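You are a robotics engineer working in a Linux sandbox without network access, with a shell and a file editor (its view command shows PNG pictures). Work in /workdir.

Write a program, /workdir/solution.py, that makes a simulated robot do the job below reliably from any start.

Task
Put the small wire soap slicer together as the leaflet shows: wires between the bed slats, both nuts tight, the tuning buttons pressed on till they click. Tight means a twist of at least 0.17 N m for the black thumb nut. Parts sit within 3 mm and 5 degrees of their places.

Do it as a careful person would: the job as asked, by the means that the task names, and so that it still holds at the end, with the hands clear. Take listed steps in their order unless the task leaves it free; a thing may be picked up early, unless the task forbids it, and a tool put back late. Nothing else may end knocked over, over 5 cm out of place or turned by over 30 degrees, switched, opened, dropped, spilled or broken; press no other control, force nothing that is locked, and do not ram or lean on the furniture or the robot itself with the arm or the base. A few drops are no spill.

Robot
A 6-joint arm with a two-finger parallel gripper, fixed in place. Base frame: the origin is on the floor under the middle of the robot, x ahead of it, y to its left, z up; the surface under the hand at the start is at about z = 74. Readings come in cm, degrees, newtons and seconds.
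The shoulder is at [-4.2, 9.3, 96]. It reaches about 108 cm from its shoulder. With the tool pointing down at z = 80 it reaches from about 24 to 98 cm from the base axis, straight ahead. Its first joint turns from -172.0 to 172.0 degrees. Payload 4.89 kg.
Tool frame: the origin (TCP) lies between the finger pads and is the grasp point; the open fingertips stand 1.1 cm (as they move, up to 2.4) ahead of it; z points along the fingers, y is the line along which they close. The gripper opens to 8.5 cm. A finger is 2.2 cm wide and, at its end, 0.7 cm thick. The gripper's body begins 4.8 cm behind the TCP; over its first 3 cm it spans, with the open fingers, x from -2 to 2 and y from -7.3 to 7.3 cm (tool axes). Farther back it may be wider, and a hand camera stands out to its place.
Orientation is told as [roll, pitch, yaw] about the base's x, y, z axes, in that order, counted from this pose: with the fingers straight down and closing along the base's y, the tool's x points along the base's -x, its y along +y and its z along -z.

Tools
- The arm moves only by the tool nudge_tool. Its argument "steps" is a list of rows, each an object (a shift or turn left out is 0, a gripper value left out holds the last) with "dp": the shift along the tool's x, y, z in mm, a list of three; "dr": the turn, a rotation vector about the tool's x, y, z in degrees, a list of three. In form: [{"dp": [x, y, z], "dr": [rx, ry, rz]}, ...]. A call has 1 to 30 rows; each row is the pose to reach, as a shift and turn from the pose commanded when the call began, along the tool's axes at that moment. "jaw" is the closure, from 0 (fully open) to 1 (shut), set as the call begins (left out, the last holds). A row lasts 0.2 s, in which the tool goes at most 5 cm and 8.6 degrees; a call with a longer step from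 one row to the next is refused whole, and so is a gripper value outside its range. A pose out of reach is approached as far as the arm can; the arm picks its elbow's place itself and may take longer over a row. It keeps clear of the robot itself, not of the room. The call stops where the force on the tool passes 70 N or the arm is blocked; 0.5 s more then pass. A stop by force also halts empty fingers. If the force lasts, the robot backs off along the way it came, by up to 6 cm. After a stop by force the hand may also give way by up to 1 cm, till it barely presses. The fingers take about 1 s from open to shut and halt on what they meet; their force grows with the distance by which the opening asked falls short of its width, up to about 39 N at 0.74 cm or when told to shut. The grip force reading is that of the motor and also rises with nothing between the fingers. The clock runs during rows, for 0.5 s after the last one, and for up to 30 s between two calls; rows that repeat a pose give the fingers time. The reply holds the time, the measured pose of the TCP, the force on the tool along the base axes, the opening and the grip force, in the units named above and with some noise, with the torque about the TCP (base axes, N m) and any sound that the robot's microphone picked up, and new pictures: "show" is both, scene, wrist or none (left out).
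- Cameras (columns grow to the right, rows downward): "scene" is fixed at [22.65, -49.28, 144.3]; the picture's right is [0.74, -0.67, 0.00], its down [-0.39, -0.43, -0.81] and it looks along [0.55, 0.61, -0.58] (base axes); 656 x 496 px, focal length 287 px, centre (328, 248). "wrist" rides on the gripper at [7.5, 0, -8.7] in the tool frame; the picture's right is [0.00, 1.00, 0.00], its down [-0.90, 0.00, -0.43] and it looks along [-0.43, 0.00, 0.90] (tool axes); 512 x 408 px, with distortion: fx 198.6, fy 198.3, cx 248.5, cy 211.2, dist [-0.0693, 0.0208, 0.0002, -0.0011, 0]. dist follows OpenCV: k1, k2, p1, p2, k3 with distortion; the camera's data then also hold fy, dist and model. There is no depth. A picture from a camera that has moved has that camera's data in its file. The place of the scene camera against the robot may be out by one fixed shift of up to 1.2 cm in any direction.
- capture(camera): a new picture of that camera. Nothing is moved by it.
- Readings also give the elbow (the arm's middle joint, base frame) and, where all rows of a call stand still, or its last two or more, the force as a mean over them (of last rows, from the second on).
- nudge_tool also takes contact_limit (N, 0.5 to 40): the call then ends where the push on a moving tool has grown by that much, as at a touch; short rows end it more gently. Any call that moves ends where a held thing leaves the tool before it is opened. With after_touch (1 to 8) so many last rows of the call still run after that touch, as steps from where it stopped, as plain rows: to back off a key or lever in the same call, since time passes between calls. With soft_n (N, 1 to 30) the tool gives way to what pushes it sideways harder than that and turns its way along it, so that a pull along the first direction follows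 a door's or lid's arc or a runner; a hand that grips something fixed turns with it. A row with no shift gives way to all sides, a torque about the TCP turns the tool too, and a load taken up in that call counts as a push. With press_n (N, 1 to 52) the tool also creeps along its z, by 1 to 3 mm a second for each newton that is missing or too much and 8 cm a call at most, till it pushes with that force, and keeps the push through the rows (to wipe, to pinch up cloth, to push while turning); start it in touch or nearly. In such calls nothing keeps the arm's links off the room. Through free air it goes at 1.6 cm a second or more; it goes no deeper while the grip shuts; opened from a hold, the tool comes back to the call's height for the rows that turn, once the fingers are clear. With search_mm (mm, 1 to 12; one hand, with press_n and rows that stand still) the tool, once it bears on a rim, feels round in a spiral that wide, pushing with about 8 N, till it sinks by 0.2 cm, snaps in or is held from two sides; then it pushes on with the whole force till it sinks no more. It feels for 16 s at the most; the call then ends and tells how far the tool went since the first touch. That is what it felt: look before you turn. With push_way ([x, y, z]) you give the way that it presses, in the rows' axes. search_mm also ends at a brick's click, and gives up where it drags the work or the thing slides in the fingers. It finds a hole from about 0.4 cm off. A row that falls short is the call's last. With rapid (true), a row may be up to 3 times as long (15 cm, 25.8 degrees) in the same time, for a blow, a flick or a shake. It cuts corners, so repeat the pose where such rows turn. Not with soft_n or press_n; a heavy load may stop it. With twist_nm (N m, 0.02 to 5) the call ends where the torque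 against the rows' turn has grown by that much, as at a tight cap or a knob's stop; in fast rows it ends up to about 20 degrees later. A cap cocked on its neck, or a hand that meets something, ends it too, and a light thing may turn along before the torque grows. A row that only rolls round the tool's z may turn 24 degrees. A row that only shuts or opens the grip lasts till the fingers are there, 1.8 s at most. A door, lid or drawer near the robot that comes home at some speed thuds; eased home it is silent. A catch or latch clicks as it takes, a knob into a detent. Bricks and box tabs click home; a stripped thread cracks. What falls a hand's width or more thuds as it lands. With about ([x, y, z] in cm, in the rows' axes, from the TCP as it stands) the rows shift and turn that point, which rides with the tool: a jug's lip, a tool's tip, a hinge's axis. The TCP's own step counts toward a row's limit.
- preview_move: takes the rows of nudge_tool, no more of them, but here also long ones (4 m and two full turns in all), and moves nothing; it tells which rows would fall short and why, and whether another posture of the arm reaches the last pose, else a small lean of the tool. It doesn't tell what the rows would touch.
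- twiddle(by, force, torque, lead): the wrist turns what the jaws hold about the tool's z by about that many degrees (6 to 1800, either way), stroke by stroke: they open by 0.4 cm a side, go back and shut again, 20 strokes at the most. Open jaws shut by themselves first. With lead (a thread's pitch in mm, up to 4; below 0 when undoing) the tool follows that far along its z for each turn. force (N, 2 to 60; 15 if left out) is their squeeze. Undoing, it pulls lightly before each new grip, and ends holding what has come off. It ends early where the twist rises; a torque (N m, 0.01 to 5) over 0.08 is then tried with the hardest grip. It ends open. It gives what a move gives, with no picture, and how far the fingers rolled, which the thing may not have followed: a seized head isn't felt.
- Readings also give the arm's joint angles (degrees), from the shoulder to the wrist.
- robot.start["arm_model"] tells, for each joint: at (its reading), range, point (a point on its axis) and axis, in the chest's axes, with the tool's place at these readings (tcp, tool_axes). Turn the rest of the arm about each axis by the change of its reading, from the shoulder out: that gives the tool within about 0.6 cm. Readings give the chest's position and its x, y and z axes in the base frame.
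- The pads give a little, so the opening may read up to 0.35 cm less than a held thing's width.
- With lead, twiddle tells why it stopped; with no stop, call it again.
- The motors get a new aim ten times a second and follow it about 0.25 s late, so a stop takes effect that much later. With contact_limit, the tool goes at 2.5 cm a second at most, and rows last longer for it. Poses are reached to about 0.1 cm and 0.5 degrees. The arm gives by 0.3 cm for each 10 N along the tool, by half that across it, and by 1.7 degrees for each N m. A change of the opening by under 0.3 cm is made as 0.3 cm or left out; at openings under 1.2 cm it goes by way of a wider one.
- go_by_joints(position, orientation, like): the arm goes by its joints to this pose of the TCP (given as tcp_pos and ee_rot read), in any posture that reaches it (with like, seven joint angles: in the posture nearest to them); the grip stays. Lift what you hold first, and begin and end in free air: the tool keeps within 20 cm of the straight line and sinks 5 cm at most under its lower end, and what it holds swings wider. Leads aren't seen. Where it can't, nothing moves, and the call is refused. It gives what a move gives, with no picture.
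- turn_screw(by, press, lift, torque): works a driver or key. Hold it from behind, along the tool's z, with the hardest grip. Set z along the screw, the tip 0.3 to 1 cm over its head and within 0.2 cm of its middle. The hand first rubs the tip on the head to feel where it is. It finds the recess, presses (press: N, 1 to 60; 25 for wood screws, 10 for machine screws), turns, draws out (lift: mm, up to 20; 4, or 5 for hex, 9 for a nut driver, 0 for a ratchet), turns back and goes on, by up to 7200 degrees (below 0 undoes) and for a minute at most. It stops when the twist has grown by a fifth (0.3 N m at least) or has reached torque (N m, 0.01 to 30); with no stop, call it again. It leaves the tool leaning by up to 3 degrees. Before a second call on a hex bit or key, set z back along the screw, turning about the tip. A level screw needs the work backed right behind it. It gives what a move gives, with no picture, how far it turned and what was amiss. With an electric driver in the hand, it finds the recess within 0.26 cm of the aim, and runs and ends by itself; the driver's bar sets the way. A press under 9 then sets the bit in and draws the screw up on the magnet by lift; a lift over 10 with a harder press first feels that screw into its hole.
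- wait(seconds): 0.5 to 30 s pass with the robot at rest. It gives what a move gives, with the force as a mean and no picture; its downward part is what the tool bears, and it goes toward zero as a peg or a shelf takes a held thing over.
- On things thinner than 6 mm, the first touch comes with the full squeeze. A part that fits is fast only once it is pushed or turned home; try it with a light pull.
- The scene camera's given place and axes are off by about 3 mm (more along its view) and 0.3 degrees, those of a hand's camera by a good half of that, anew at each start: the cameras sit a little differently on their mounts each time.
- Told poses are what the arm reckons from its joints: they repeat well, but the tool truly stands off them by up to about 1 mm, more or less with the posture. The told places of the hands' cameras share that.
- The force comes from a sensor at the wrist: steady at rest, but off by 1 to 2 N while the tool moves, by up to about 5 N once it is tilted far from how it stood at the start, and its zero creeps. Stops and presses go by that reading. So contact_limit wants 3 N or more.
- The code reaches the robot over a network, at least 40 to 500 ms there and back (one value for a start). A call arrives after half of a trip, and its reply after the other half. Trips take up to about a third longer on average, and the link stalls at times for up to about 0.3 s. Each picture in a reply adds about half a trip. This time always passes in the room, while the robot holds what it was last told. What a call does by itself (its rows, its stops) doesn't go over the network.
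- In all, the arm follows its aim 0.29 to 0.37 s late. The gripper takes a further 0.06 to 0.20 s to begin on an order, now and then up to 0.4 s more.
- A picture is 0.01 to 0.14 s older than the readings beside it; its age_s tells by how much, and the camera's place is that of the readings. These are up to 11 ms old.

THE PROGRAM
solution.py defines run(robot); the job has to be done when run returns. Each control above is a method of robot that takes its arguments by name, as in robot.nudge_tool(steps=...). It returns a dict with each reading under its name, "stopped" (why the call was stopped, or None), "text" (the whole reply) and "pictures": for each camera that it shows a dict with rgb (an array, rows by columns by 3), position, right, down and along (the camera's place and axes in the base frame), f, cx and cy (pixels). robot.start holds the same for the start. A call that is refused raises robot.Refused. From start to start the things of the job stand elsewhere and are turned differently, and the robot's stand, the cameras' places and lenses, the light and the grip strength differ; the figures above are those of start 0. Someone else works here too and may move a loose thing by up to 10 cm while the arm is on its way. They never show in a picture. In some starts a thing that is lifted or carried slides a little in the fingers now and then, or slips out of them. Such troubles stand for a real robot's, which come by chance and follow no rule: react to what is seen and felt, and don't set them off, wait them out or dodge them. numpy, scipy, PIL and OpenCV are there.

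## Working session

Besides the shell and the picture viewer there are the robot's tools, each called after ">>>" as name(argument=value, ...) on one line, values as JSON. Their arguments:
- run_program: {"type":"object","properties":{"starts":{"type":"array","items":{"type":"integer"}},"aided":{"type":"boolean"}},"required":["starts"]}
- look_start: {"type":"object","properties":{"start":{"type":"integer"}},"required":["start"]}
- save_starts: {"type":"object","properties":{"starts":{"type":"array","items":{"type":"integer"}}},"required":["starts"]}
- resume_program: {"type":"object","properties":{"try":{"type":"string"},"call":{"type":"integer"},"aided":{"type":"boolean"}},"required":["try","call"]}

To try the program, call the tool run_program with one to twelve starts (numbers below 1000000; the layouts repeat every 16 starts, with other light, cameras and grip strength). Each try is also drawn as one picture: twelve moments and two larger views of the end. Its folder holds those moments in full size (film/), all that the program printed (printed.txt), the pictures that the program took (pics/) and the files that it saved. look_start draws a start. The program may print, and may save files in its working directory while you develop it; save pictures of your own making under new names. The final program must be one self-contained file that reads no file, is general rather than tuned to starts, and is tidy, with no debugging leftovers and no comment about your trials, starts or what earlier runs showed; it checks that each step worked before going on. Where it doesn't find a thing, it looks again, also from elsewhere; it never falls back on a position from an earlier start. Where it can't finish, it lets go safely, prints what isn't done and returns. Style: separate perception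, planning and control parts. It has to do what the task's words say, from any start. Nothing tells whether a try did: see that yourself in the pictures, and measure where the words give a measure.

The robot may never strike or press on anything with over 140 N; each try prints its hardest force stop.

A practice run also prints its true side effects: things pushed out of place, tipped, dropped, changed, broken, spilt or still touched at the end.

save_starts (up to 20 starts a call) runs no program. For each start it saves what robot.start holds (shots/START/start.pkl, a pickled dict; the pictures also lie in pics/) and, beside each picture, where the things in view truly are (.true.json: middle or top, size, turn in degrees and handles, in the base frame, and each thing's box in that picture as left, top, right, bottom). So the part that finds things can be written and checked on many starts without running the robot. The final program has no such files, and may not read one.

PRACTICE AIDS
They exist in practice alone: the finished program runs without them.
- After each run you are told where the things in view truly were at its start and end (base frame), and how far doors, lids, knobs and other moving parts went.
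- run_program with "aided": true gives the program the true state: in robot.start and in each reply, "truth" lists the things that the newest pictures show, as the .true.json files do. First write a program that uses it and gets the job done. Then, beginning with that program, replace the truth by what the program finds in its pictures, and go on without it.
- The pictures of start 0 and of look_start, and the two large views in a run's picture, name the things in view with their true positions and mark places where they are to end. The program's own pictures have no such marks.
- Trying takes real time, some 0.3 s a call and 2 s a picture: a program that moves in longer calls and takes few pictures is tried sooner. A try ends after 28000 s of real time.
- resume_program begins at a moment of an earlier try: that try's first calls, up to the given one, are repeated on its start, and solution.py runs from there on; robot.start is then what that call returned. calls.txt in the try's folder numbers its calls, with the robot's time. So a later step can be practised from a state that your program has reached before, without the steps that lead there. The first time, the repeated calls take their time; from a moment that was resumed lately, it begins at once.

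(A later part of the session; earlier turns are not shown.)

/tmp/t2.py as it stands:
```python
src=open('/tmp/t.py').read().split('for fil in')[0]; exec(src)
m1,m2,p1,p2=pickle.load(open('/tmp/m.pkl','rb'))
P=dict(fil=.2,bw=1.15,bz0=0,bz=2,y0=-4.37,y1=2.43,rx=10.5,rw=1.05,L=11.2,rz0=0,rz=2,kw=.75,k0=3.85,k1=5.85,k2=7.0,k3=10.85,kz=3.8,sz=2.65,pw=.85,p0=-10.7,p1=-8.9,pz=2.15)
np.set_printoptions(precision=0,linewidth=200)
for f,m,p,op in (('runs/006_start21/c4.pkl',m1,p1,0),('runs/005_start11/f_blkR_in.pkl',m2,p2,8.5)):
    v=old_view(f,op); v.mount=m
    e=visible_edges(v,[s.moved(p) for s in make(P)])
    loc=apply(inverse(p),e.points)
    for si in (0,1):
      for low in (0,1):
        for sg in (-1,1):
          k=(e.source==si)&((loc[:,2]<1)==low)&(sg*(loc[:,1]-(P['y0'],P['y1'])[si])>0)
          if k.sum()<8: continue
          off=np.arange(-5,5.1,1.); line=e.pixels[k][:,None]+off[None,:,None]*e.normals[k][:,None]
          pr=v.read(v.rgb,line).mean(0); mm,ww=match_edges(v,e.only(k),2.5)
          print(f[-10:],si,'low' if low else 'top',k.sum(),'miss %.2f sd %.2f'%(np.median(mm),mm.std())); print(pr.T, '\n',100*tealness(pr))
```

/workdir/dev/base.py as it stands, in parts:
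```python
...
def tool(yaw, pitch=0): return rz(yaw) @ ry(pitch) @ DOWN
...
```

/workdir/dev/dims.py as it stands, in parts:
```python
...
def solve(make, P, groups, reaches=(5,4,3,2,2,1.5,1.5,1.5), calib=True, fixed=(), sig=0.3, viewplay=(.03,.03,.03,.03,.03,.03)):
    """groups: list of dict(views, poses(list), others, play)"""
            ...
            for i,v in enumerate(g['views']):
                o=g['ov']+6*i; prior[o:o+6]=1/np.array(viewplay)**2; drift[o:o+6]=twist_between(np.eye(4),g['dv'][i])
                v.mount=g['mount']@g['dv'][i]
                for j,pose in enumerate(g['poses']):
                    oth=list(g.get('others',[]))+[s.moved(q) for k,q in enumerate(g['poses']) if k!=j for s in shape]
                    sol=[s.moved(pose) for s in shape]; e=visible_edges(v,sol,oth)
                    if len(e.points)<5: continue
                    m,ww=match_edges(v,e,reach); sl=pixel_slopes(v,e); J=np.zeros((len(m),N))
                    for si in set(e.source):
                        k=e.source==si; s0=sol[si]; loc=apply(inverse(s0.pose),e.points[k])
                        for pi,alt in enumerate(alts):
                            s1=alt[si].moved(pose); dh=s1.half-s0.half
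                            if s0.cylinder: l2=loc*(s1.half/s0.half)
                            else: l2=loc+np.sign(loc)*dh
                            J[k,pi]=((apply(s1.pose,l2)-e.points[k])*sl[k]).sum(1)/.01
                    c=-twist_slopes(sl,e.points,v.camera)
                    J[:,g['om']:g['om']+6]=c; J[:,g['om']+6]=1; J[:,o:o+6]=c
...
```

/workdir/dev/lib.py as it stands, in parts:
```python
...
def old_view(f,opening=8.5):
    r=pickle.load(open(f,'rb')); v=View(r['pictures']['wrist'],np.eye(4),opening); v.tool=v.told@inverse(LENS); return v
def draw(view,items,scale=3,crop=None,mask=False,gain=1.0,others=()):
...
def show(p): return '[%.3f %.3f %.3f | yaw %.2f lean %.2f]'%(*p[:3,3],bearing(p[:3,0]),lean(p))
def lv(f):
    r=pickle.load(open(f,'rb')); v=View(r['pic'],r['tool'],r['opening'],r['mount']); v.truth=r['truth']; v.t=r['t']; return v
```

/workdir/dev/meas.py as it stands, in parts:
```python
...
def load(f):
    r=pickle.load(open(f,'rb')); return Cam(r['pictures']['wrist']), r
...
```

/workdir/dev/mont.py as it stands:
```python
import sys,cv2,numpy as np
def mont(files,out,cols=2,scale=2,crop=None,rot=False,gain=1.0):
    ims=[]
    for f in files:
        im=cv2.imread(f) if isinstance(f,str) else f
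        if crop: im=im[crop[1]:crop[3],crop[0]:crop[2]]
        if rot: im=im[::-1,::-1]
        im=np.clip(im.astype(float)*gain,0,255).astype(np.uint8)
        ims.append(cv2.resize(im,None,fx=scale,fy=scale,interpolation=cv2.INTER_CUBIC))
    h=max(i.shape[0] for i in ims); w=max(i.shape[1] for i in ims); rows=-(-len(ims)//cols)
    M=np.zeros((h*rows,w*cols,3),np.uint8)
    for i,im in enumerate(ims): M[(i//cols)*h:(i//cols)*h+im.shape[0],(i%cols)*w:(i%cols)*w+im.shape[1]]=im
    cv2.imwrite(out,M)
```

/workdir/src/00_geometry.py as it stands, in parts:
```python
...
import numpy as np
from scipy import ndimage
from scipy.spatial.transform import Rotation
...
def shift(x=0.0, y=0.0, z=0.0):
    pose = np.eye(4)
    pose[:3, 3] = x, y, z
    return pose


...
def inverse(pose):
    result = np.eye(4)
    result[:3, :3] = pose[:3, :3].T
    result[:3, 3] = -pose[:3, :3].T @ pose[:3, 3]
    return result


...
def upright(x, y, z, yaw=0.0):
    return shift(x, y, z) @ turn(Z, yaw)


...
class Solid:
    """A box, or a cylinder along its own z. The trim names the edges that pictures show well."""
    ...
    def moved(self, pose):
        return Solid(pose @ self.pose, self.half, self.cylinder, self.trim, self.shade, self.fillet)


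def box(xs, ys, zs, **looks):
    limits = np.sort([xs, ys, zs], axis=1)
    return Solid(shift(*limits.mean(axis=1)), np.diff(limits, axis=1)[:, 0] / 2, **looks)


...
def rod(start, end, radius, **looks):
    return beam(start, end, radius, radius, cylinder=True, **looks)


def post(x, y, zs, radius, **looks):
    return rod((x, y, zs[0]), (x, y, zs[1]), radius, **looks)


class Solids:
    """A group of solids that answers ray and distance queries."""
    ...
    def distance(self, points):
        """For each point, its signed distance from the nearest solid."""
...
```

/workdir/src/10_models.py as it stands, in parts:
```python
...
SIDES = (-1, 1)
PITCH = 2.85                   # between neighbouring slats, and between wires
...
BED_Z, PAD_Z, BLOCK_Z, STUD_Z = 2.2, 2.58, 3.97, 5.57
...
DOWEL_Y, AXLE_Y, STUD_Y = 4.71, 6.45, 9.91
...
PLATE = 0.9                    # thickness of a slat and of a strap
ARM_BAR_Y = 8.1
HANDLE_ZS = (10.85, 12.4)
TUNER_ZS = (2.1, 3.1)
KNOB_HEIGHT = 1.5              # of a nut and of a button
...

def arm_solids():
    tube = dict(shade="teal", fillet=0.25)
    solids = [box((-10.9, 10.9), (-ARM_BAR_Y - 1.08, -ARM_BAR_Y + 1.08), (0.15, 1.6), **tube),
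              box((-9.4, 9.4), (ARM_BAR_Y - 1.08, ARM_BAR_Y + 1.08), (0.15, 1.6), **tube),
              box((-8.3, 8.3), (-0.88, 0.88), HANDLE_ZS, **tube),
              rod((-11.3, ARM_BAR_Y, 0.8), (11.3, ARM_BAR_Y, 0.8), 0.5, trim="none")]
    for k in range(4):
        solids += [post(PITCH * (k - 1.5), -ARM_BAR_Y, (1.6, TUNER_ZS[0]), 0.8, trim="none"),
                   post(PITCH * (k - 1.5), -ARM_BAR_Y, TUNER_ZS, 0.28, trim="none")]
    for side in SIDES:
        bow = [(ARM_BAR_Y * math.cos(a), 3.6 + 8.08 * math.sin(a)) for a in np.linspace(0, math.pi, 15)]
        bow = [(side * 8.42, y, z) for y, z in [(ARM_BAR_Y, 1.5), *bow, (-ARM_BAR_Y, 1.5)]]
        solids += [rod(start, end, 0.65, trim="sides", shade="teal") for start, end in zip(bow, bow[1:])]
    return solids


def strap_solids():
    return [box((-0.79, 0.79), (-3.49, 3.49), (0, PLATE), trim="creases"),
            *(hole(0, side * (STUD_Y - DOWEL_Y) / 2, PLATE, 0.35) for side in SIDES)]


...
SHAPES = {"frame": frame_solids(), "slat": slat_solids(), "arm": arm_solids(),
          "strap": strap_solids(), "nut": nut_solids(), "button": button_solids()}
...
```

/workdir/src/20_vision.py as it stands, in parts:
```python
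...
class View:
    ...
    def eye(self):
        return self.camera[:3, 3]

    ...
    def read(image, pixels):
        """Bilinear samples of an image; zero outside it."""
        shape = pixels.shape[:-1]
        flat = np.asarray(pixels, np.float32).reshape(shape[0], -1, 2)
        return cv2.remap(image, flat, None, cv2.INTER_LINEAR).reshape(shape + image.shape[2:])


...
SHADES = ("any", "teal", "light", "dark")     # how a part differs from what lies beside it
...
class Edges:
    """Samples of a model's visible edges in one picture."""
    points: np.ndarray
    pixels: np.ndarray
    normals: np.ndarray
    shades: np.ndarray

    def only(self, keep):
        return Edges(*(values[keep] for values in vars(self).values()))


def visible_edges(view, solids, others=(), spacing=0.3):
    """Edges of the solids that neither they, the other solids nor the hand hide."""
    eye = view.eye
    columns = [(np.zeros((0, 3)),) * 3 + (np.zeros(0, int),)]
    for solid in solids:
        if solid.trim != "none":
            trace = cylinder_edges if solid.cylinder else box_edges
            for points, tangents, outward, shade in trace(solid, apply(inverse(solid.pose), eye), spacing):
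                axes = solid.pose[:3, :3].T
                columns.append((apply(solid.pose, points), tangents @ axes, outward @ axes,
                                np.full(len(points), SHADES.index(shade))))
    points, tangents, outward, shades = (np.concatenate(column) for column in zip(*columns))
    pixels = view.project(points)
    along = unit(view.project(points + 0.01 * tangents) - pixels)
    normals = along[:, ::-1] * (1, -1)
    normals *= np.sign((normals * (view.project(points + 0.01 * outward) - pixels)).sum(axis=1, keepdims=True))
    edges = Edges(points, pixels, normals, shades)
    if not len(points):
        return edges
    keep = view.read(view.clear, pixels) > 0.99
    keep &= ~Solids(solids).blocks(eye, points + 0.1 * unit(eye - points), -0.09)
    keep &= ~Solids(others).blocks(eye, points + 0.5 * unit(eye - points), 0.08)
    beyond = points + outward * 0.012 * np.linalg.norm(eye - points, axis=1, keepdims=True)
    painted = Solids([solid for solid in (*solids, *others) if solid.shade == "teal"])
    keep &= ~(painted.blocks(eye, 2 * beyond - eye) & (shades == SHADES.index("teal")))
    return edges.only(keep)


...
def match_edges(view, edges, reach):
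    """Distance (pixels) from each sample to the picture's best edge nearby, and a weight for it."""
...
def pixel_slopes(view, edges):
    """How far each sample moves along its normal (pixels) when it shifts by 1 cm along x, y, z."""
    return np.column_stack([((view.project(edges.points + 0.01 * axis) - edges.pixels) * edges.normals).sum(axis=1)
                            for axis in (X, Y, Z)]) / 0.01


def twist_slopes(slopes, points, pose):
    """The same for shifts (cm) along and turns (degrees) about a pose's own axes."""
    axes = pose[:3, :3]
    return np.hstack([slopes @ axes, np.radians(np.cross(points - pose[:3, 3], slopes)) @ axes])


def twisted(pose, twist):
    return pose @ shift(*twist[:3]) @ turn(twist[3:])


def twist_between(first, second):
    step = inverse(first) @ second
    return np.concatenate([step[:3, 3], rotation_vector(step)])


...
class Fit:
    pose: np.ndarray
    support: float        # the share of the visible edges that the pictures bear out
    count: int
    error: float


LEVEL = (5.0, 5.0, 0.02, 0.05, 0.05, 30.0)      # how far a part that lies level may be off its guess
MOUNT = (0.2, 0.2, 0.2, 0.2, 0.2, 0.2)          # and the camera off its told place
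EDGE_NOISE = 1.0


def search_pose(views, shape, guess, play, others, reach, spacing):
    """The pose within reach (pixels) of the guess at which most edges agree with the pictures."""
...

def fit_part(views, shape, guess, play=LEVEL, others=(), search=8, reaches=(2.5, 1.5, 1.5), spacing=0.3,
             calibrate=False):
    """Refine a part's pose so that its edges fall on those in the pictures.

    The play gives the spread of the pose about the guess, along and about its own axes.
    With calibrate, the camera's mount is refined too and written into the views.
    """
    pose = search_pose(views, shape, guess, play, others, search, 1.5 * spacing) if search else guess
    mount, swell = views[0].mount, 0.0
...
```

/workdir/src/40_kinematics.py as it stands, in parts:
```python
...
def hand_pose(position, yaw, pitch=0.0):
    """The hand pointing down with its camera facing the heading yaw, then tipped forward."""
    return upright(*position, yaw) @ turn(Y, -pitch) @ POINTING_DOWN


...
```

View /workdir/pics/a.png

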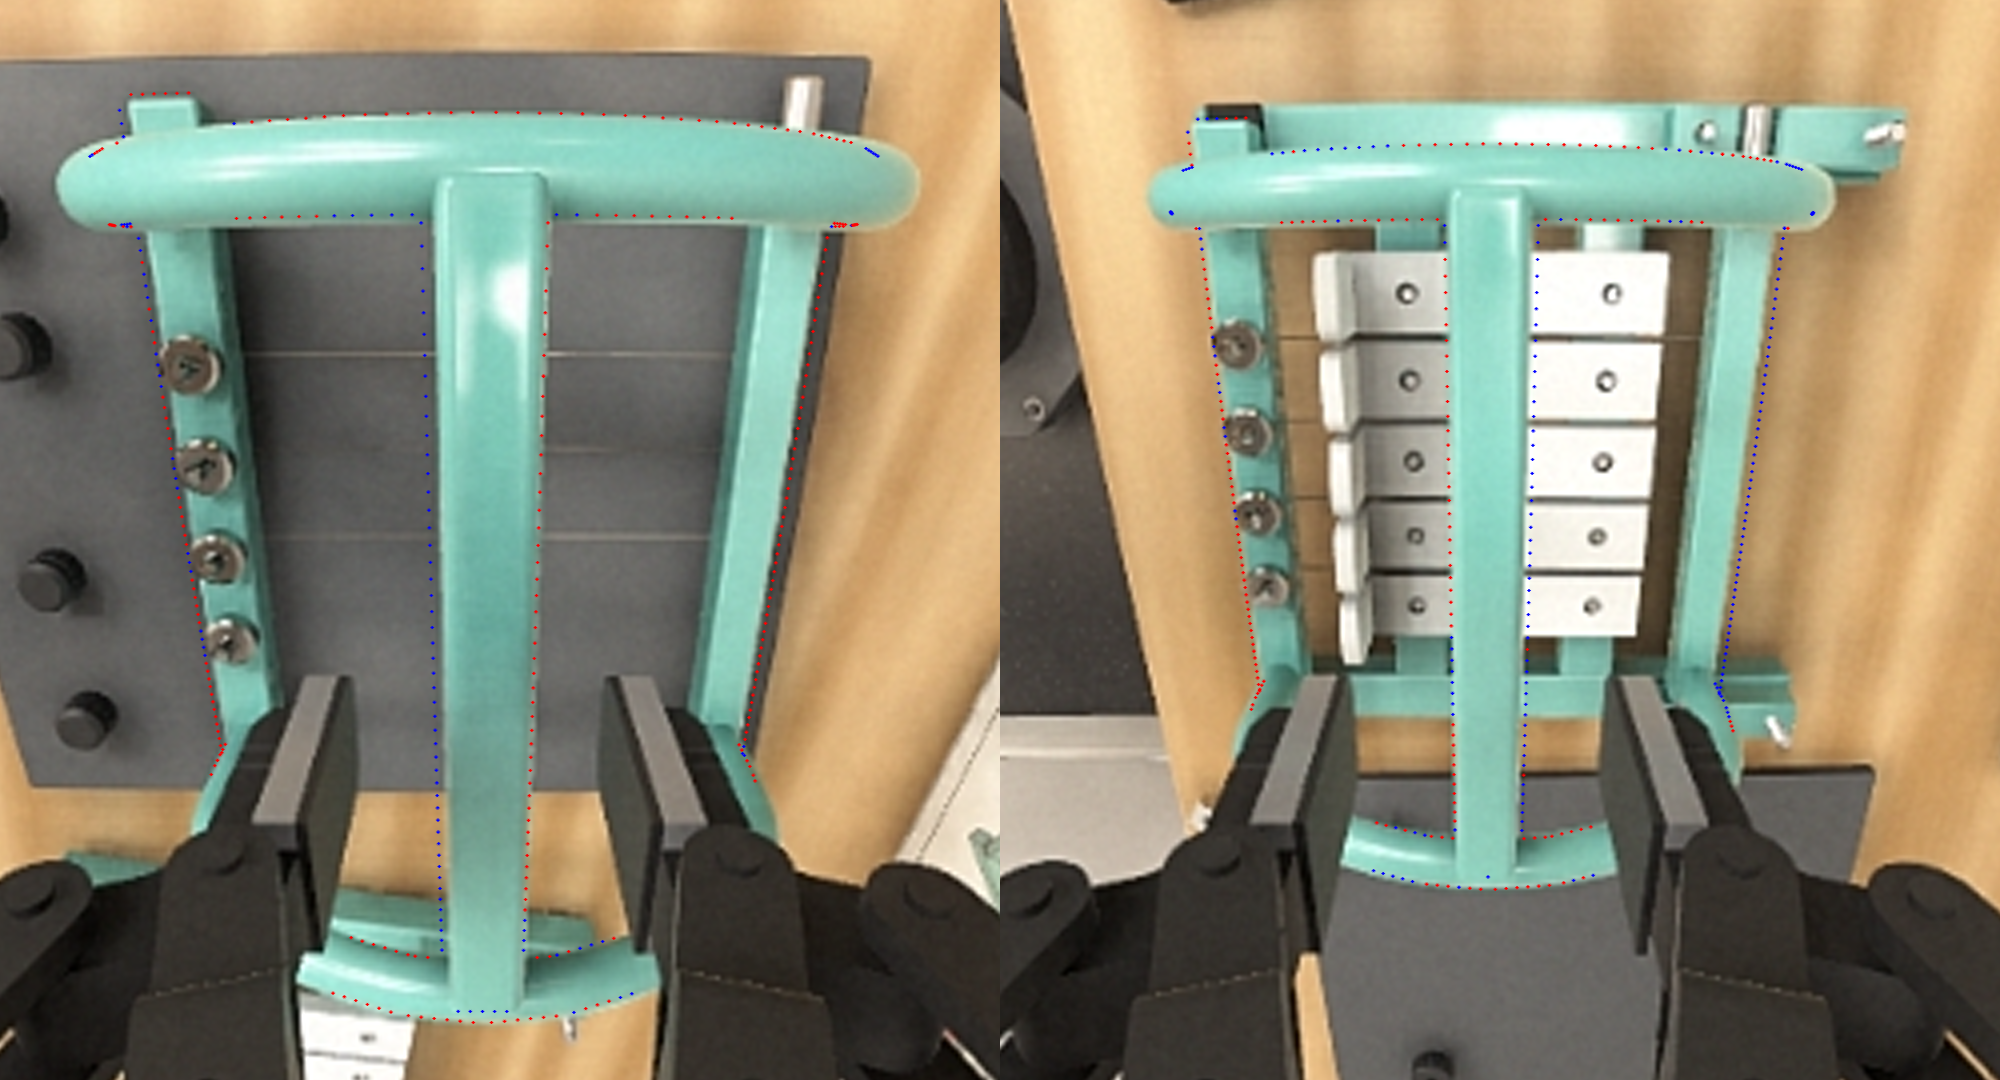

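```bash
cd /workdir && python - <<'E'
s=open('dev/dims.py').read()
s=s.replace("for si in set(e.source):","e.source=np.array([np.abs(Solids([Solid(s.pose,s.half,s.cylinder)]).distance(e.points))+(s.trim=='none') for s in sol]).argmin(0)\n                    for si in set(e.source):")
open('dev/dims.py','w').write(s)
E
cat > /tmp/t.py <<'E'
exec(open('/workdir/dev/dims.py').read())
V={k:lv('runs/012_start11/v%03d.pkl'%k) for k in range(1,21)}
F,m=pickle.load(open('runs/012_start11/state.pkl','rb'))
A=upright(37.58,67.67,74.8,-36.7); seat=F@shift(0,AXLE_Y-ARM_BAR_Y,PAD_Z)
def make(P):
    tube = dict(shade="teal", fillet=0.15); Y=P['by']
    solids = [box((-P['fx'], P['fx']), (-Y - P['bw'], -Y + P['bw']), (P['b0'], P['b1']), **tube),
              box((-P['rx'], P['rx']), (Y - P['bw'], Y + P['bw']), (P['b0'], P['b1']), **tube),
              box((-8.3, 8.3), (-P['hw'], P['hw']), (P['h0'],P['h1']), **tube)]
    for k in range(4):
        solids += [post(P['p'] * (k - 1.5), -P['ty'], (1.6, P['t1']), P['tr']),
                   post(P['p'] * (k - 1.5), -P['ty'], (2.1,3.1), 0.28, trim="none")]
    for side in SIDES:
        solids += [rod((side*9.4, Y, P['sz']), (side*P['sx'], Y, P['sz']), P['sr'])]
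        bow = [(P['oy'] * math.cos(a), P['oz'] + P['oh'] * math.sin(a)) for a in np.linspace(0, math.pi, 15)]
        bow = [(side * P['ox'], y, z) for y, z in [(P['oy'], 1.5), *bow, (-P['oy'], 1.5)]]
        solids += [rod(start, end, P['or'], trim="sides", shade="teal") for start, end in zip(bow, bow[1:])]
    return solids
P=dict(by=8.1,fx=10.9,rx=9.4,bw=1.0,b0=.0,b1=1.6,hw=.8,h0=10.8,h1=12.4,p=2.85,ty=8.1,t1=2.1,tr=.8,sz=.8,sx=11.3,sr=.5,oy=8.1,oz=3.6,oh=8.05,ox=8.42);P['or']=.65
v5=[old_view('runs/005_start11/%s.pkl'%n) for n in('a_front','a_side','a_top','a_tuner')]
for v in v5: v.mount=m
v6=[old_view('runs/006_start21/%s.pkl'%n,0) for n in('A0','A1','A2','A3','a_side','a_side2','a_stub','a_tun')]
c6=[old_view('runs/006_start21/c%d.pkl'%n,0) for n in range(9)]
f=fit_part(c6,SHAPES['frame'],upright(55.32,52.4,74,-38.47),calibrate=True,reaches=(4,2.5,1.5,1.5)); print(show(f.pose),f.support,twist_between(np.eye(4),c6[0].mount))
for v in v6: v.mount=c6[0].mount
t=[t for t in json.load(open('shots/5/pics/000_scene.true.json')) ['things'] if t['name']=='four wire arm'] if 0 else None
r=pickle.load(open('runs/006_start21/A0.pkl','rb')); t=[t for t in r['truth'] if t['name']=='four wire arm'][0]; print(t)
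A6=fit_part(v6,SHAPES['arm'],upright(*t['centre'][:2],74.8,t['yaw'])).pose
fs=[s.moved(F) for s in SHAPES['frame']]
G=[dict(views=v5+[V[15],V[16]],poses=[A]),dict(views=v6,poses=[A6]),dict(views=[V[20]],poses=[seat],others=fs,play=(.1,.1,.02,.1,.1,.3))]
P=solve(make,P,G,reaches=(3,3,2,2,1.5,1.5,1.5),calib=False,viewplay=(.02,)*6)
sh=make(P)
print(twist_between(seat,G[2]['poses'][0]))
ims=[draw(V[16],[(sh,G[0]['poses'][0])],3,'auto'),draw(V[20],[(sh,G[2]['poses'][0])],3,'auto',others=fs),draw(v6[4],[(sh,G[1]['poses'][0])],2,'auto'),draw(v6[6],[(sh,G[1]['poses'][0])],2,'auto'),draw(v6[7],[(sh,G[1]['poses'][0])],2,'auto'),draw(v5[3],[(sh,G[0]['poses'][0])],2,'auto')]
mont(ims,'pics/a.png',2,1)
E
python /tmp/t.py
```

```text
[55.318 52.407 74.000 | yaw -38.50 lean 0.03] 0.8491982554259228 [ 0.053 -0.099 -0.082  0.013 -0.019 -0.009]
{'name': 'four wire arm', 'centre': [33.0, 74.7, 81.0], 'size': [22.6, 18.0, 12.4], 'yaw': -34.0, 'tilt': 0, 'foot_top_z': [74.8, 87.2]}
support 0.809 rms 0.443 n 7233
by=8.067(7)  fx=10.913(20)  rx=9.443(28)  bw=1.087(10)  b0=0.196(17)  b1=1.481(20)  hw=0.800(8)  h0=10.906(18)  h1=12.613(38)  p=2.859(7)  ty=8.073(9)  t1=2.275(24)  tr=0.763(9)  sz=0.884(31)  sx=11.279(26)  sr=0.250(15)  oy=8.095(10)  oz=4.956(41)  oh=6.733(45)  ox=8.406(6)  or=0.640(5)
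  mount [ 0.01   0.101  0.229 -0.076 -0.137 -0.068] swell -0.05 ['[37.621 67.683 74.792 | yaw -36.63 lean 0.03]']
  mount [ 0.053 -0.099 -0.082  0.013 -0.019 -0.009] swell -0.06 ['[32.931 74.598 74.821 | yaw -34.18 lean 0.01]']
  mount [ 0.01   0.101  0.229 -0.076 -0.137 -0.068] swell -0.04 ['[54.451 42.882 76.576 | yaw -46.50 lean 0.04]']
[ 0.026 -0.083 -0.006  0.049  0.025 -0.25 ]
```

View /workdir/pics/a.png

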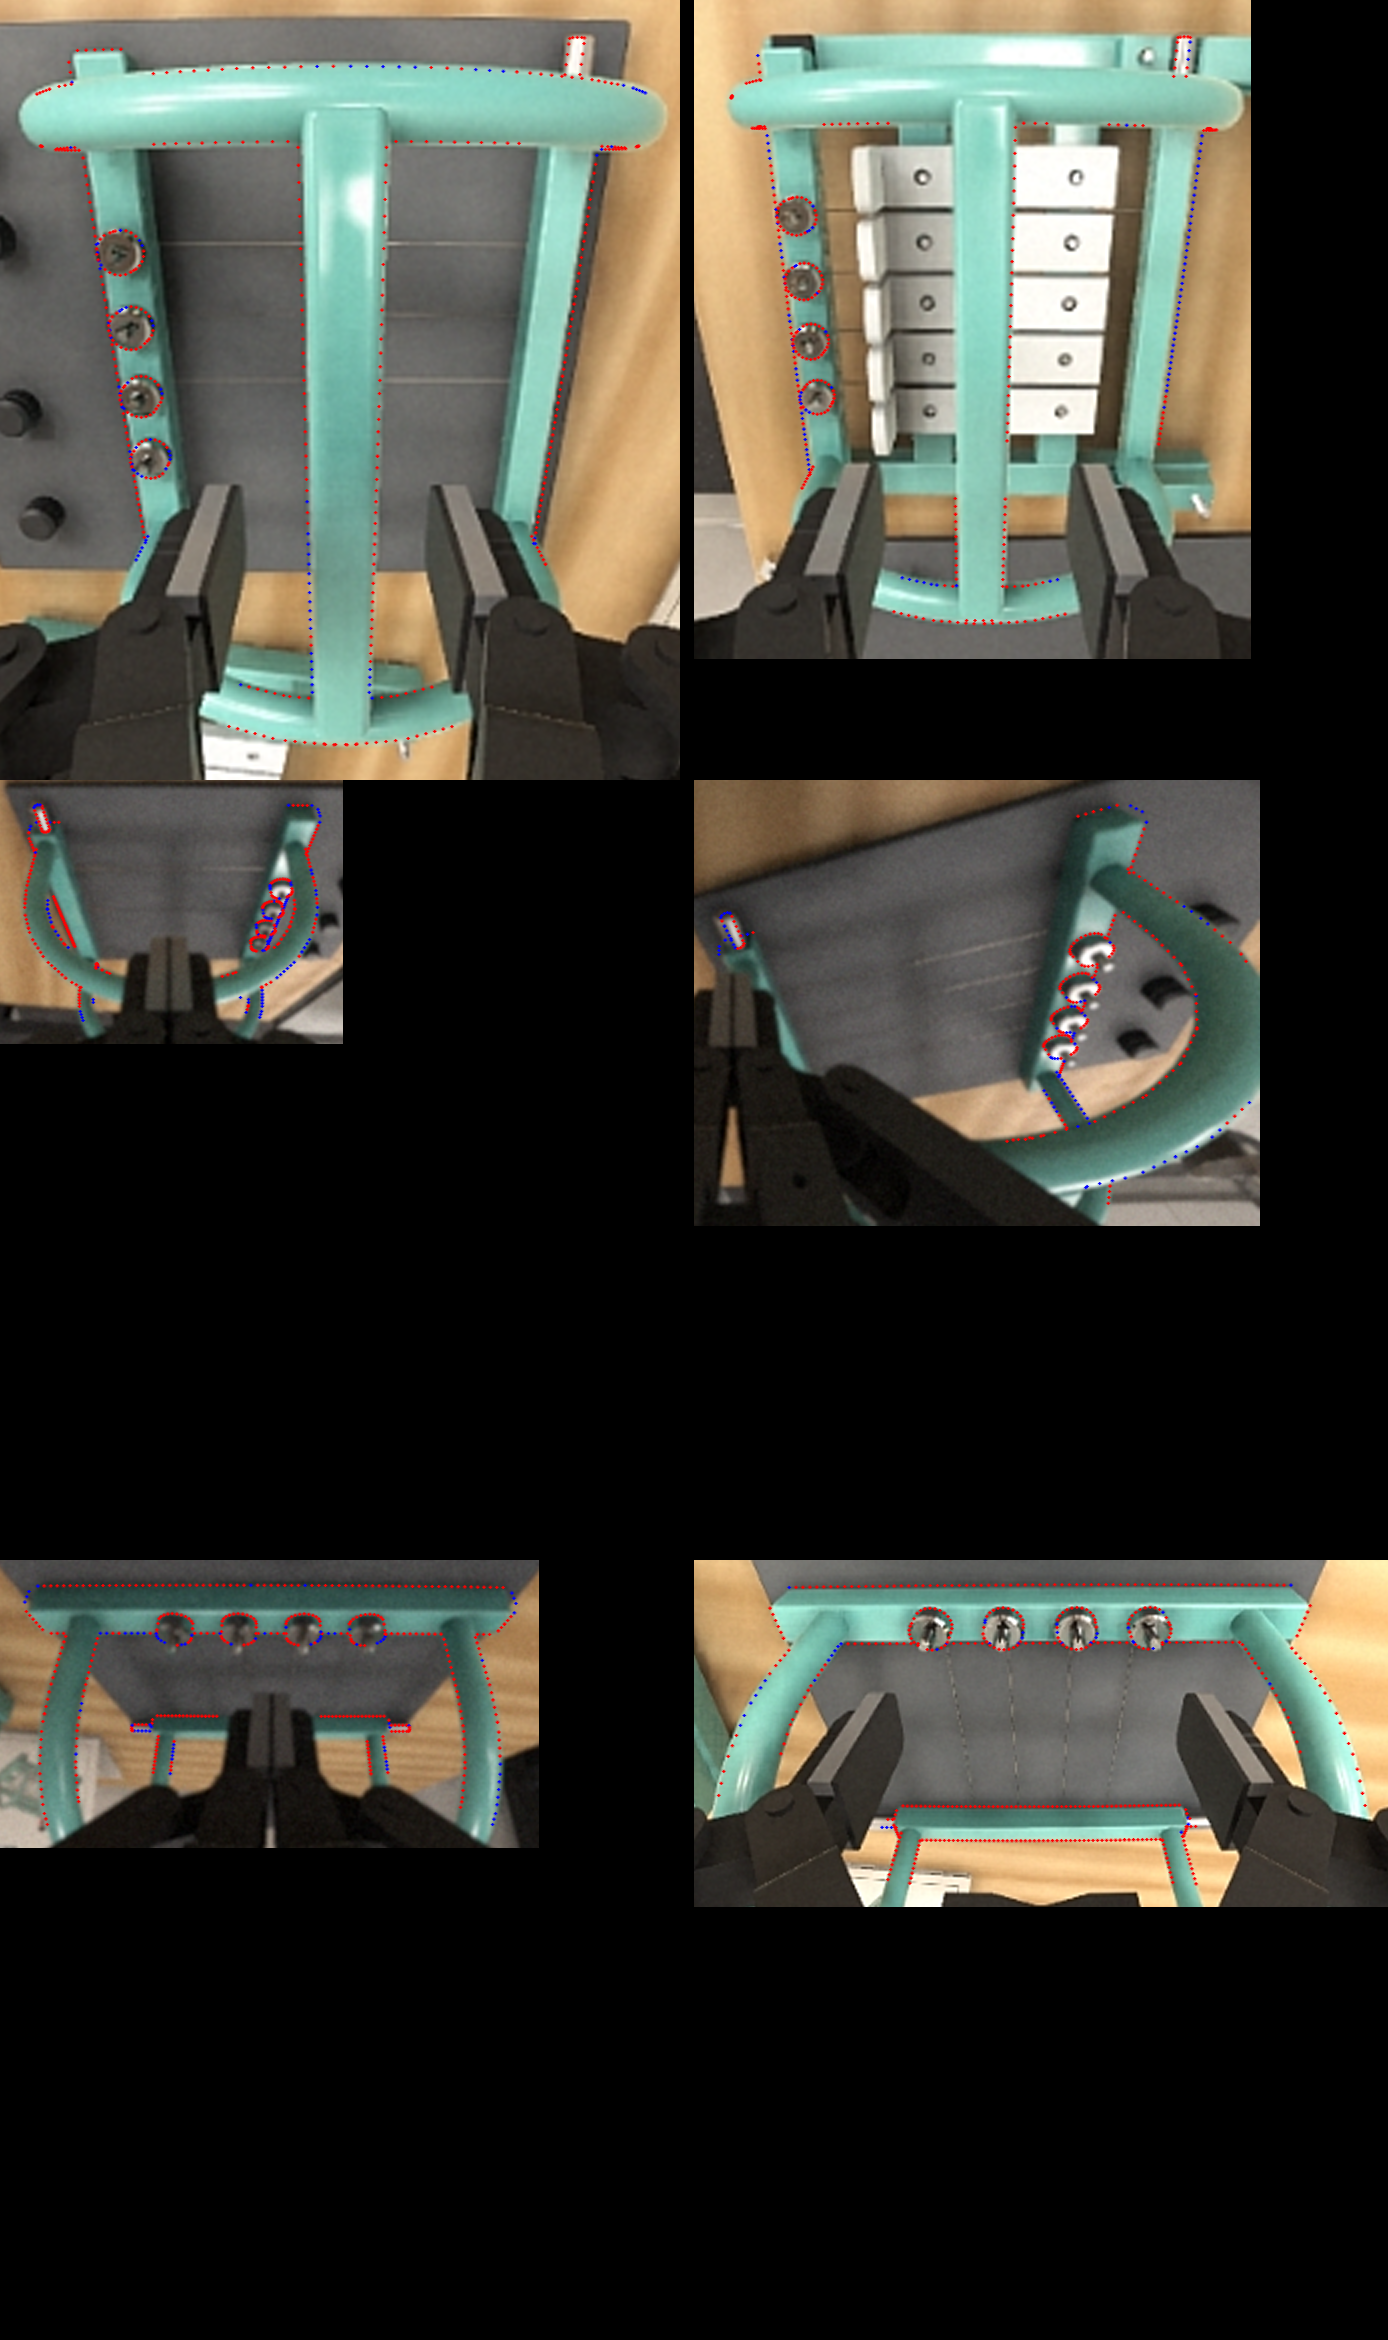

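```bash
cd /workdir && python - <<'E'
s=open('/tmp/t.py').read()
s=s.replace("""box((-P['fx'], P['fx']), (-Y - P['bw'], -Y + P['bw']), (P['b0'], P['b1']), **tube)""","""box((-P['fx'], P['fx']), (-P['fo'], -P['fi']), (P['f0'], P['f1']), **tube)""")
s=s.replace("(Y - P['bw'], Y + P['bw'])","(P['ri'], P['ro'])").replace("bw=1.0,","fo=9,fi=7.1,f0=0,f1=1.7,ri=7.1,ro=9,").replace("b1=1.6","b1=1.7").replace("oz=3.6,oh=8.05","oz=4.9,oh=6.75").replace("fillet=0.15","fillet=float(sys.argv[1])")
s=s.replace("P['sr'])]","P['sr'],shade='light')]")
s=s[:s.index('ims=')]+"""
for v,g in ((V[15],0),(V[16],0),(V[20],2),(v5[2],0),(v6[0],1),(v6[1],1)):
    v.mount=G[g]['mount']; p=G[g]['poses'][0]; f=fit_part([v],sh,p,play=(.2,.2,.05,.3,1,.5),others=G[g].get('others',())); print(twist_between(p,f.pose),f.support)
"""
open('/tmp/t2.py','w').write(s)
E
python /tmp/t2.py 0.1 | tail -12; python /tmp/t2.py 0.3 | tail -12
```

```text
support 0.807 rms 0.440 n 7328
by=8.183(25)  fx=10.882(23)  rx=9.432(30)  fo=9.144(13)  fi=6.990(17)  f0=0.213(21)  f1=1.497(22)  ri=7.199(102)  ro=9.150(21)  b0=0.101(53)  b1=1.439(34)  hw=0.799(8)  h0=10.913(19)  h1=12.587(34)  p=2.858(7)  ty=8.076(10)  t1=2.278(24)  tr=0.761(9)  sz=0.819(43)  sx=11.287(26)  sr=0.338(18)  oy=8.078(10)  oz=5.063(40)  oh=6.612(44)  ox=8.407(6)  or=0.640(5)
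  mount [ 0.01   0.101  0.229 -0.076 -0.137 -0.068] swell -0.05 ['[37.623 67.685 74.792 | yaw -36.63 lean 0.00]']
  mount [ 0.053 -0.099 -0.082  0.013 -0.019 -0.009] swell -0.06 ['[32.930 74.601 74.819 | yaw -34.16 lean 0.02]']
  mount [ 0.01   0.101  0.229 -0.076 -0.137 -0.068] swell -0.04 ['[54.443 42.880 76.574 | yaw -46.50 lean 0.02]']
[ 0.021 -0.091 -0.008  0.024  0.023 -0.245]
[-0.098 -0.034  0.001 -0.023 -0.052  0.005] 0.8051520546780875
[ 0.025  0.002 -0.022 -0.019 -0.024 -0.051] 0.8134133013960012
[-0.013 -0.062 -0.067 -0.264  0.16  -0.022] 0.7827264938321569
[-0.01  -0.072  0.022 -0.012 -0.002 -0.04 ] 0.8286909097857339
[-0.001 -0.006 -0.004 -0.031 -0.054 -0.115] 0.8650825024211797
[ 0.022  0.035  0.047  0.039  0.339 -0.061] 0.7865460610811886
support 0.809 rms 0.433 n 7273
by=8.163(27)  fx=10.851(23)  rx=9.470(29)  fo=9.149(13)  fi=6.993(17)  f0=0.093(20)  f1=1.634(21)  ri=7.181(94)  ro=9.193(21)  b0=0.033(50)  b1=1.501(34)  hw=0.804(8)  h0=10.881(20)  h1=12.714(32)  p=2.858(7)  ty=8.078(10)  t1=2.275(24)  tr=0.762(9)  sz=0.845(45)  sx=11.277(28)  sr=0.325(18)  oy=8.082(10)  oz=5.056(40)  oh=6.620(44)  ox=8.405(6)  or=0.639(5)
  mount [ 0.01   0.101  0.229 -0.076 -0.137 -0.068] swell -0.05 ['[37.624 67.683 74.792 | yaw -36.63 lean 0.01]']
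  mount [ 0.053 -0.099 -0.082  0.013 -0.019 -0.009] swell -0.05 ['[32.931 74.602 74.820 | yaw -34.15 lean 0.01]']
  mount [ 0.01   0.101  0.229 -0.076 -0.137 -0.068] swell -0.05 ['[54.445 42.886 76.573 | yaw -46.48 lean 0.04]']
[ 0.018 -0.085 -0.009  0.045  0.023 -0.225]
[-0.119 -0.042  0.004 -0.056  0.045  0.007] 0.8068019665146914
[ 0.029  0.    -0.029 -0.025 -0.068 -0.056] 0.7948460468725481
[-0.035 -0.032 -0.052 -0.117  0.585 -0.112] 0.8096179940067152
[-0.006 -0.071  0.027 -0.029 -0.035 -0.042] 0.8247763916284009
[ 0.001 -0.005 -0.004 -0.036 -0.09  -0.151] 0.8640572295592207
[ 0.021  0.033  0.043  0.012  0.356 -0.083] 0.7877364567733258
```

```bash
cd /workdir && python - <<'E'
s=open('src/20_vision.py').read()
s=s.replace('''    shades: np.ndarray

''','''    shades: np.ndarray
    runs: np.ndarray          # samples of one run lie on the same edge and share its errors

''')
s=s.replace("columns = [(np.zeros((0, 3)),) * 3 + (np.zeros(0, int),)]","columns = [(np.zeros((0, 3)),) * 3 + (np.zeros(0, int),) * 2]")
s=s.replace("np.full(len(points), SHADES.index(shade))))","np.full(len(points), SHADES.index(shade)), np.full(len(points), len(columns))))")
s=s.replace("points, tangents, outward, shades = ","points, tangents, outward, shades, runs = ").replace("Edges(points, pixels, normals, shades)","Edges(points, pixels, normals, shades, runs)")
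a=s.index('def fit_part')
s=s[:a]+'''def robust_step(rows, misses, weights, runs, scales, reach, stiffness, drift):
    """Least squares that shuns outliers and lets each run of samples be off as a whole."""
    members = sparse.csr_matrix((np.ones(len(runs)), (np.unique(runs, return_inverse=True)[1], np.arange(len(runs)))))
    slack = RUN_NOISE ** 2 + (MODEL_NOISE * (members @ scales) / (members @ np.ones(len(runs)))) ** 2
    data = np.column_stack([rows, misses])
    step = np.zeros(len(drift))
    for share in (0.8, 0.5, 0.35, 0.3):
        trust = weights / (1 + ((misses - rows @ step) / (share * reach)) ** 2) ** 2 / EDGE_NOISE ** 2
        sums = members @ (data * trust[:, None])
        moments = data.T @ (data * trust[:, None]) - sums.T @ (sums / (members @ trust + 1 / slack)[:, None])
        step = np.linalg.solve(moments[:-1, :-1] + np.diag(stiffness), moments[:-1, -1] - stiffness * drift)
    return step


def fit_part(views, shape, guess, play=LEVEL, others=(), search=8, reaches=(2.5, 1.5, 1.5), spacing=0.3,
             calibrate=False):
    """Refine a part's pose so that its edges fall on those in the pictures.

    The play gives the spread of the pose about the guess, along and about its own axes.
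    With calibrate, the camera's mount is refined too and written into the views.
    """
    pose = search_pose(views, shape, guess, play, others, search, 1.5 * spacing) if search else guess
    mount, swell = views[0].mount, 0.0
    stiffness = 1 / np.array([*play, *(MOUNT if calibrate else (1e-6,) * 6), 0.15]) ** 2
    for reach in reaches:
        solids = [solid.moved(pose) for solid in shape]
        columns = []
        for number, view in enumerate(views):
            edges = visible_edges(view, solids, others, spacing)
            if len(edges.points):
                slopes = pixel_slopes(view, edges)
                rows = np.hstack([twist_slopes(slopes, edges.points, pose),
                                  -twist_slopes(slopes, edges.points, view.camera), np.ones((len(slopes), 1))])
                columns.append((rows, *match_edges(view, edges, reach), edges.runs + 10000 * number,
                                np.linalg.norm(slopes, axis=1)))
        if not columns:
            return Fit(guess, 0.0, 0)
        rows, misses, weights, runs, scales = (np.concatenate(column) for column in zip(*columns))
        misses = misses - swell
        drift = np.concatenate([twist_between(guess, pose), twist_between(np.eye(4), mount) * calibrate, [swell]])
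        step = robust_step(rows, misses, weights, runs, scales, reach, stiffness, drift)
        pose, swell = twisted(pose, step[:6]), swell + step[12]
        if calibrate:
            mount = twisted(mount, step[6:12])
            for view in views:
                view.mount = mount
    return Fit(pose, float((weights * (np.abs(misses - rows @ step) < 1.0)).mean()), len(misses))


'''
s=s.replace("    count: int\n    error: float\n","    count: int\n")
s=s.replace("EDGE_NOISE = 1.0\n","EDGE_NOISE, RUN_NOISE = 0.5, 0.2                # pixels, of one sample and of a whole edge\nMODEL_NOISE = 0.025\n")
open('src/20_vision.py','w').write(s)
g=open('src/00_geometry.py').read().replace("from scipy import ndimage","from scipy import ndimage, sparse"); open('src/00_geometry.py','w').write(g)
m=open('src/10_models.py').read()
a=m.index('def arm_solids'); b=m.index('def strap_solids')
m=m[:a]+'''def arm_solids():
    tube = dict(shade="teal", fillet=0.3)
    solids = [box((-10.86, 10.86), (-ARM_BAR_Y - 1.07, -ARM_BAR_Y + 1.09), (0.08, 1.6), **tube),
              box((-9.44, 9.44), (ARM_BAR_Y - 1.0, ARM_BAR_Y + 1.08), (0.05, 1.55), **tube),
              box((-8.3, 8.3), (-0.8, 0.8), HANDLE_ZS, **tube)]
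    for k in range(4):
        solids += [post(PITCH * (k - 1.5), -ARM_BAR_Y, (1.6, TUNER_ZS[0]), 0.77),
                   post(PITCH * (k - 1.5), -ARM_BAR_Y, TUNER_ZS, 0.28, trim="none")]
    for side in SIDES:
        bow = [(ARM_BAR_Y * math.cos(a), 5.05 + 6.63 * math.sin(a)) for a in np.linspace(0, math.pi, 15)]
        bow = [(side * 8.41, y, z) for y, z in [(ARM_BAR_Y, 1.5), *bow, (-ARM_BAR_Y, 1.5)]]
        solids += [rod(start, end, 0.64, trim="sides", shade="teal") for start, end in zip(bow, bow[1:])]
        solids.append(rod((side * 9.4, ARM_BAR_Y, 0.8), (side * 11.3, ARM_BAR_Y, 0.8), 0.45))
    return solids


'''+m[b:]
m=m.replace("ARM_BAR_Y = 8.1","ARM_BAR_Y = 8.08").replace("HANDLE_ZS = (10.85, 12.4)","HANDLE_ZS = (10.88, 12.6)").replace("TUNER_ZS = (2.1, 3.1)","TUNER_ZS = (2.27, 3.1)")
open('src/10_models.py','w').write(m)
E
cat > /tmp/t3.py <<'E'
exec(open('/workdir/dev/lib.py').read())
V={k:lv('runs/012_start11/v%03d.pkl'%k) for k in range(1,21)}
f=fit_part([V[1],V[2],V[3]],SHAPES['frame'],upright(55.7,44.1,74,-46),calibrate=True,reaches=(4,2.5,1.5,1.5));m=V[1].mount;F=f.pose;print(show(F),f.support,twist_between(np.eye(4),m))
for v in V.values(): v.mount=m
A=upright(37.623,67.685,74.8,-36.63); seat=F@shift(0,AXLE_Y-ARM_BAR_Y,PAD_Z)
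fs=[s.moved(F) for s in SHAPES['frame']]; sl=[s.moved(F@shift((k-2)*PITCH,-1.34,2.2)) for k in range(5) for s in SHAPES['slat']]
sh=SHAPES['arm']
for k in (15,16): f=fit_part([V[k]],sh,A); print(k,twist_between(A,f.pose),f.support)
f=fit_part([V[20]],sh,seat,play=(.5,.5,.5,2,2,2),others=fs); print(twist_between(seat,f.pose),f.support)
G=hand_pose((0,0,12.4),0)
for k in (17,18,19):
    g=V[k].tool@inverse(G); f=fit_part([V[k]],sh,g,play=(.2,.1,.2,.5,1.5,.3),others=fs if k>17 else ()); print(k,twist_between(g,f.pose),f.support,twist_between(seat,f.pose))
for k in (5,7,9,11,13):
    g=V[k].tool@inverse(hand_pose((0,-5.2,3.95),0)); f=fit_part([V[k]],SHAPES['slat'],g,play=(.3,.1,.05,.3,1,.3),others=fs); print(k,twist_between(g,f.pose),f.support,end=' ')
    f=fit_part([V[k]],SHAPES['frame'],F,others=sl[:4*(k-5)//2]+[s.moved(f.pose) for s in SHAPES['slat']]); print(twist_between(F,f.pose)[[0,1,5]],f.support)
E
python /tmp/t3.py
```

```text
[55.680 44.096 74.002 | yaw -46.26 lean 0.02] 0.8935071951821978 [ 0.013  0.115  0.218 -0.074 -0.142 -0.071]
15 [-0.089 -0.042  0.011 -0.007  0.002 -0.011] 0.8045121756588467
16 [ 0.022  0.028 -0.014  0.017  0.013 -0.09 ] 0.7898533097896255
[ 0.031 -0.142 -0.134 -0.095  0.316 -0.253] 0.8418463346230256
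17 [ 0.08  -0.027 -0.184  0.253 -0.044 -0.161] 0.7101005446991826 [-29.46    4.702  10.206   0.147   0.191   9.8  ]
18 [ 0.165 -0.08  -0.256  0.044 -0.563 -0.331] 0.6254728856988654 [-0.003 -0.308  4.043 -0.549 -0.245  0.235]
19 [ 0.139 -0.086 -0.411 -0.168 -0.416 -0.018] 0.7043025408616472 [-0.072 -0.353  0.948 -0.962  0.108 -0.15 ]
5 [ 0.079 -0.062  0.011  0.031  0.024  0.079] 0.9816768354860133 [0.033 0.036 0.1  ] 0.7063130315935544
7 [ 0.051 -0.062 -0.012 -0.028  0.133 -0.002] 0.9353799582106834 [0.023 0.015 0.077] 0.8398090339230533
9 [-0.029 -0.077 -0.03  -0.044 -0.071  0.012] 0.9452054794520548 [ 0.054  0.011 -0.014] 0.8225947981532781
11 [0.125 0.019 0.058 0.211 0.075 0.102] 0.9236111111111112 [-0.057 -0.014 -0.208] 0.7476758852685209
13 [ 0.145 -0.004  0.043  0.204 -0.032  0.048] 0.924784218689211 [0.086 0.021 0.128] 0.8136358597529617
```

```bash
cd /workdir && cat >> /tmp/t3.py <<'E'
ims=[]
for k in (17,18):
    g=V[k].tool@inverse(G); f=fit_part([V[k]],sh,g,play=(.2,.1,.2,.5,1.5,.3),others=fs if k>17 else ()); ims.append(draw(V[k],[(sh,f.pose)],5,(110,60,400,290),others=fs if k>17 else ()))
mont(ims,'pics/a.png',1,1)
E
python /tmp/t3.py >/dev/null
```

```text
(no output)
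```

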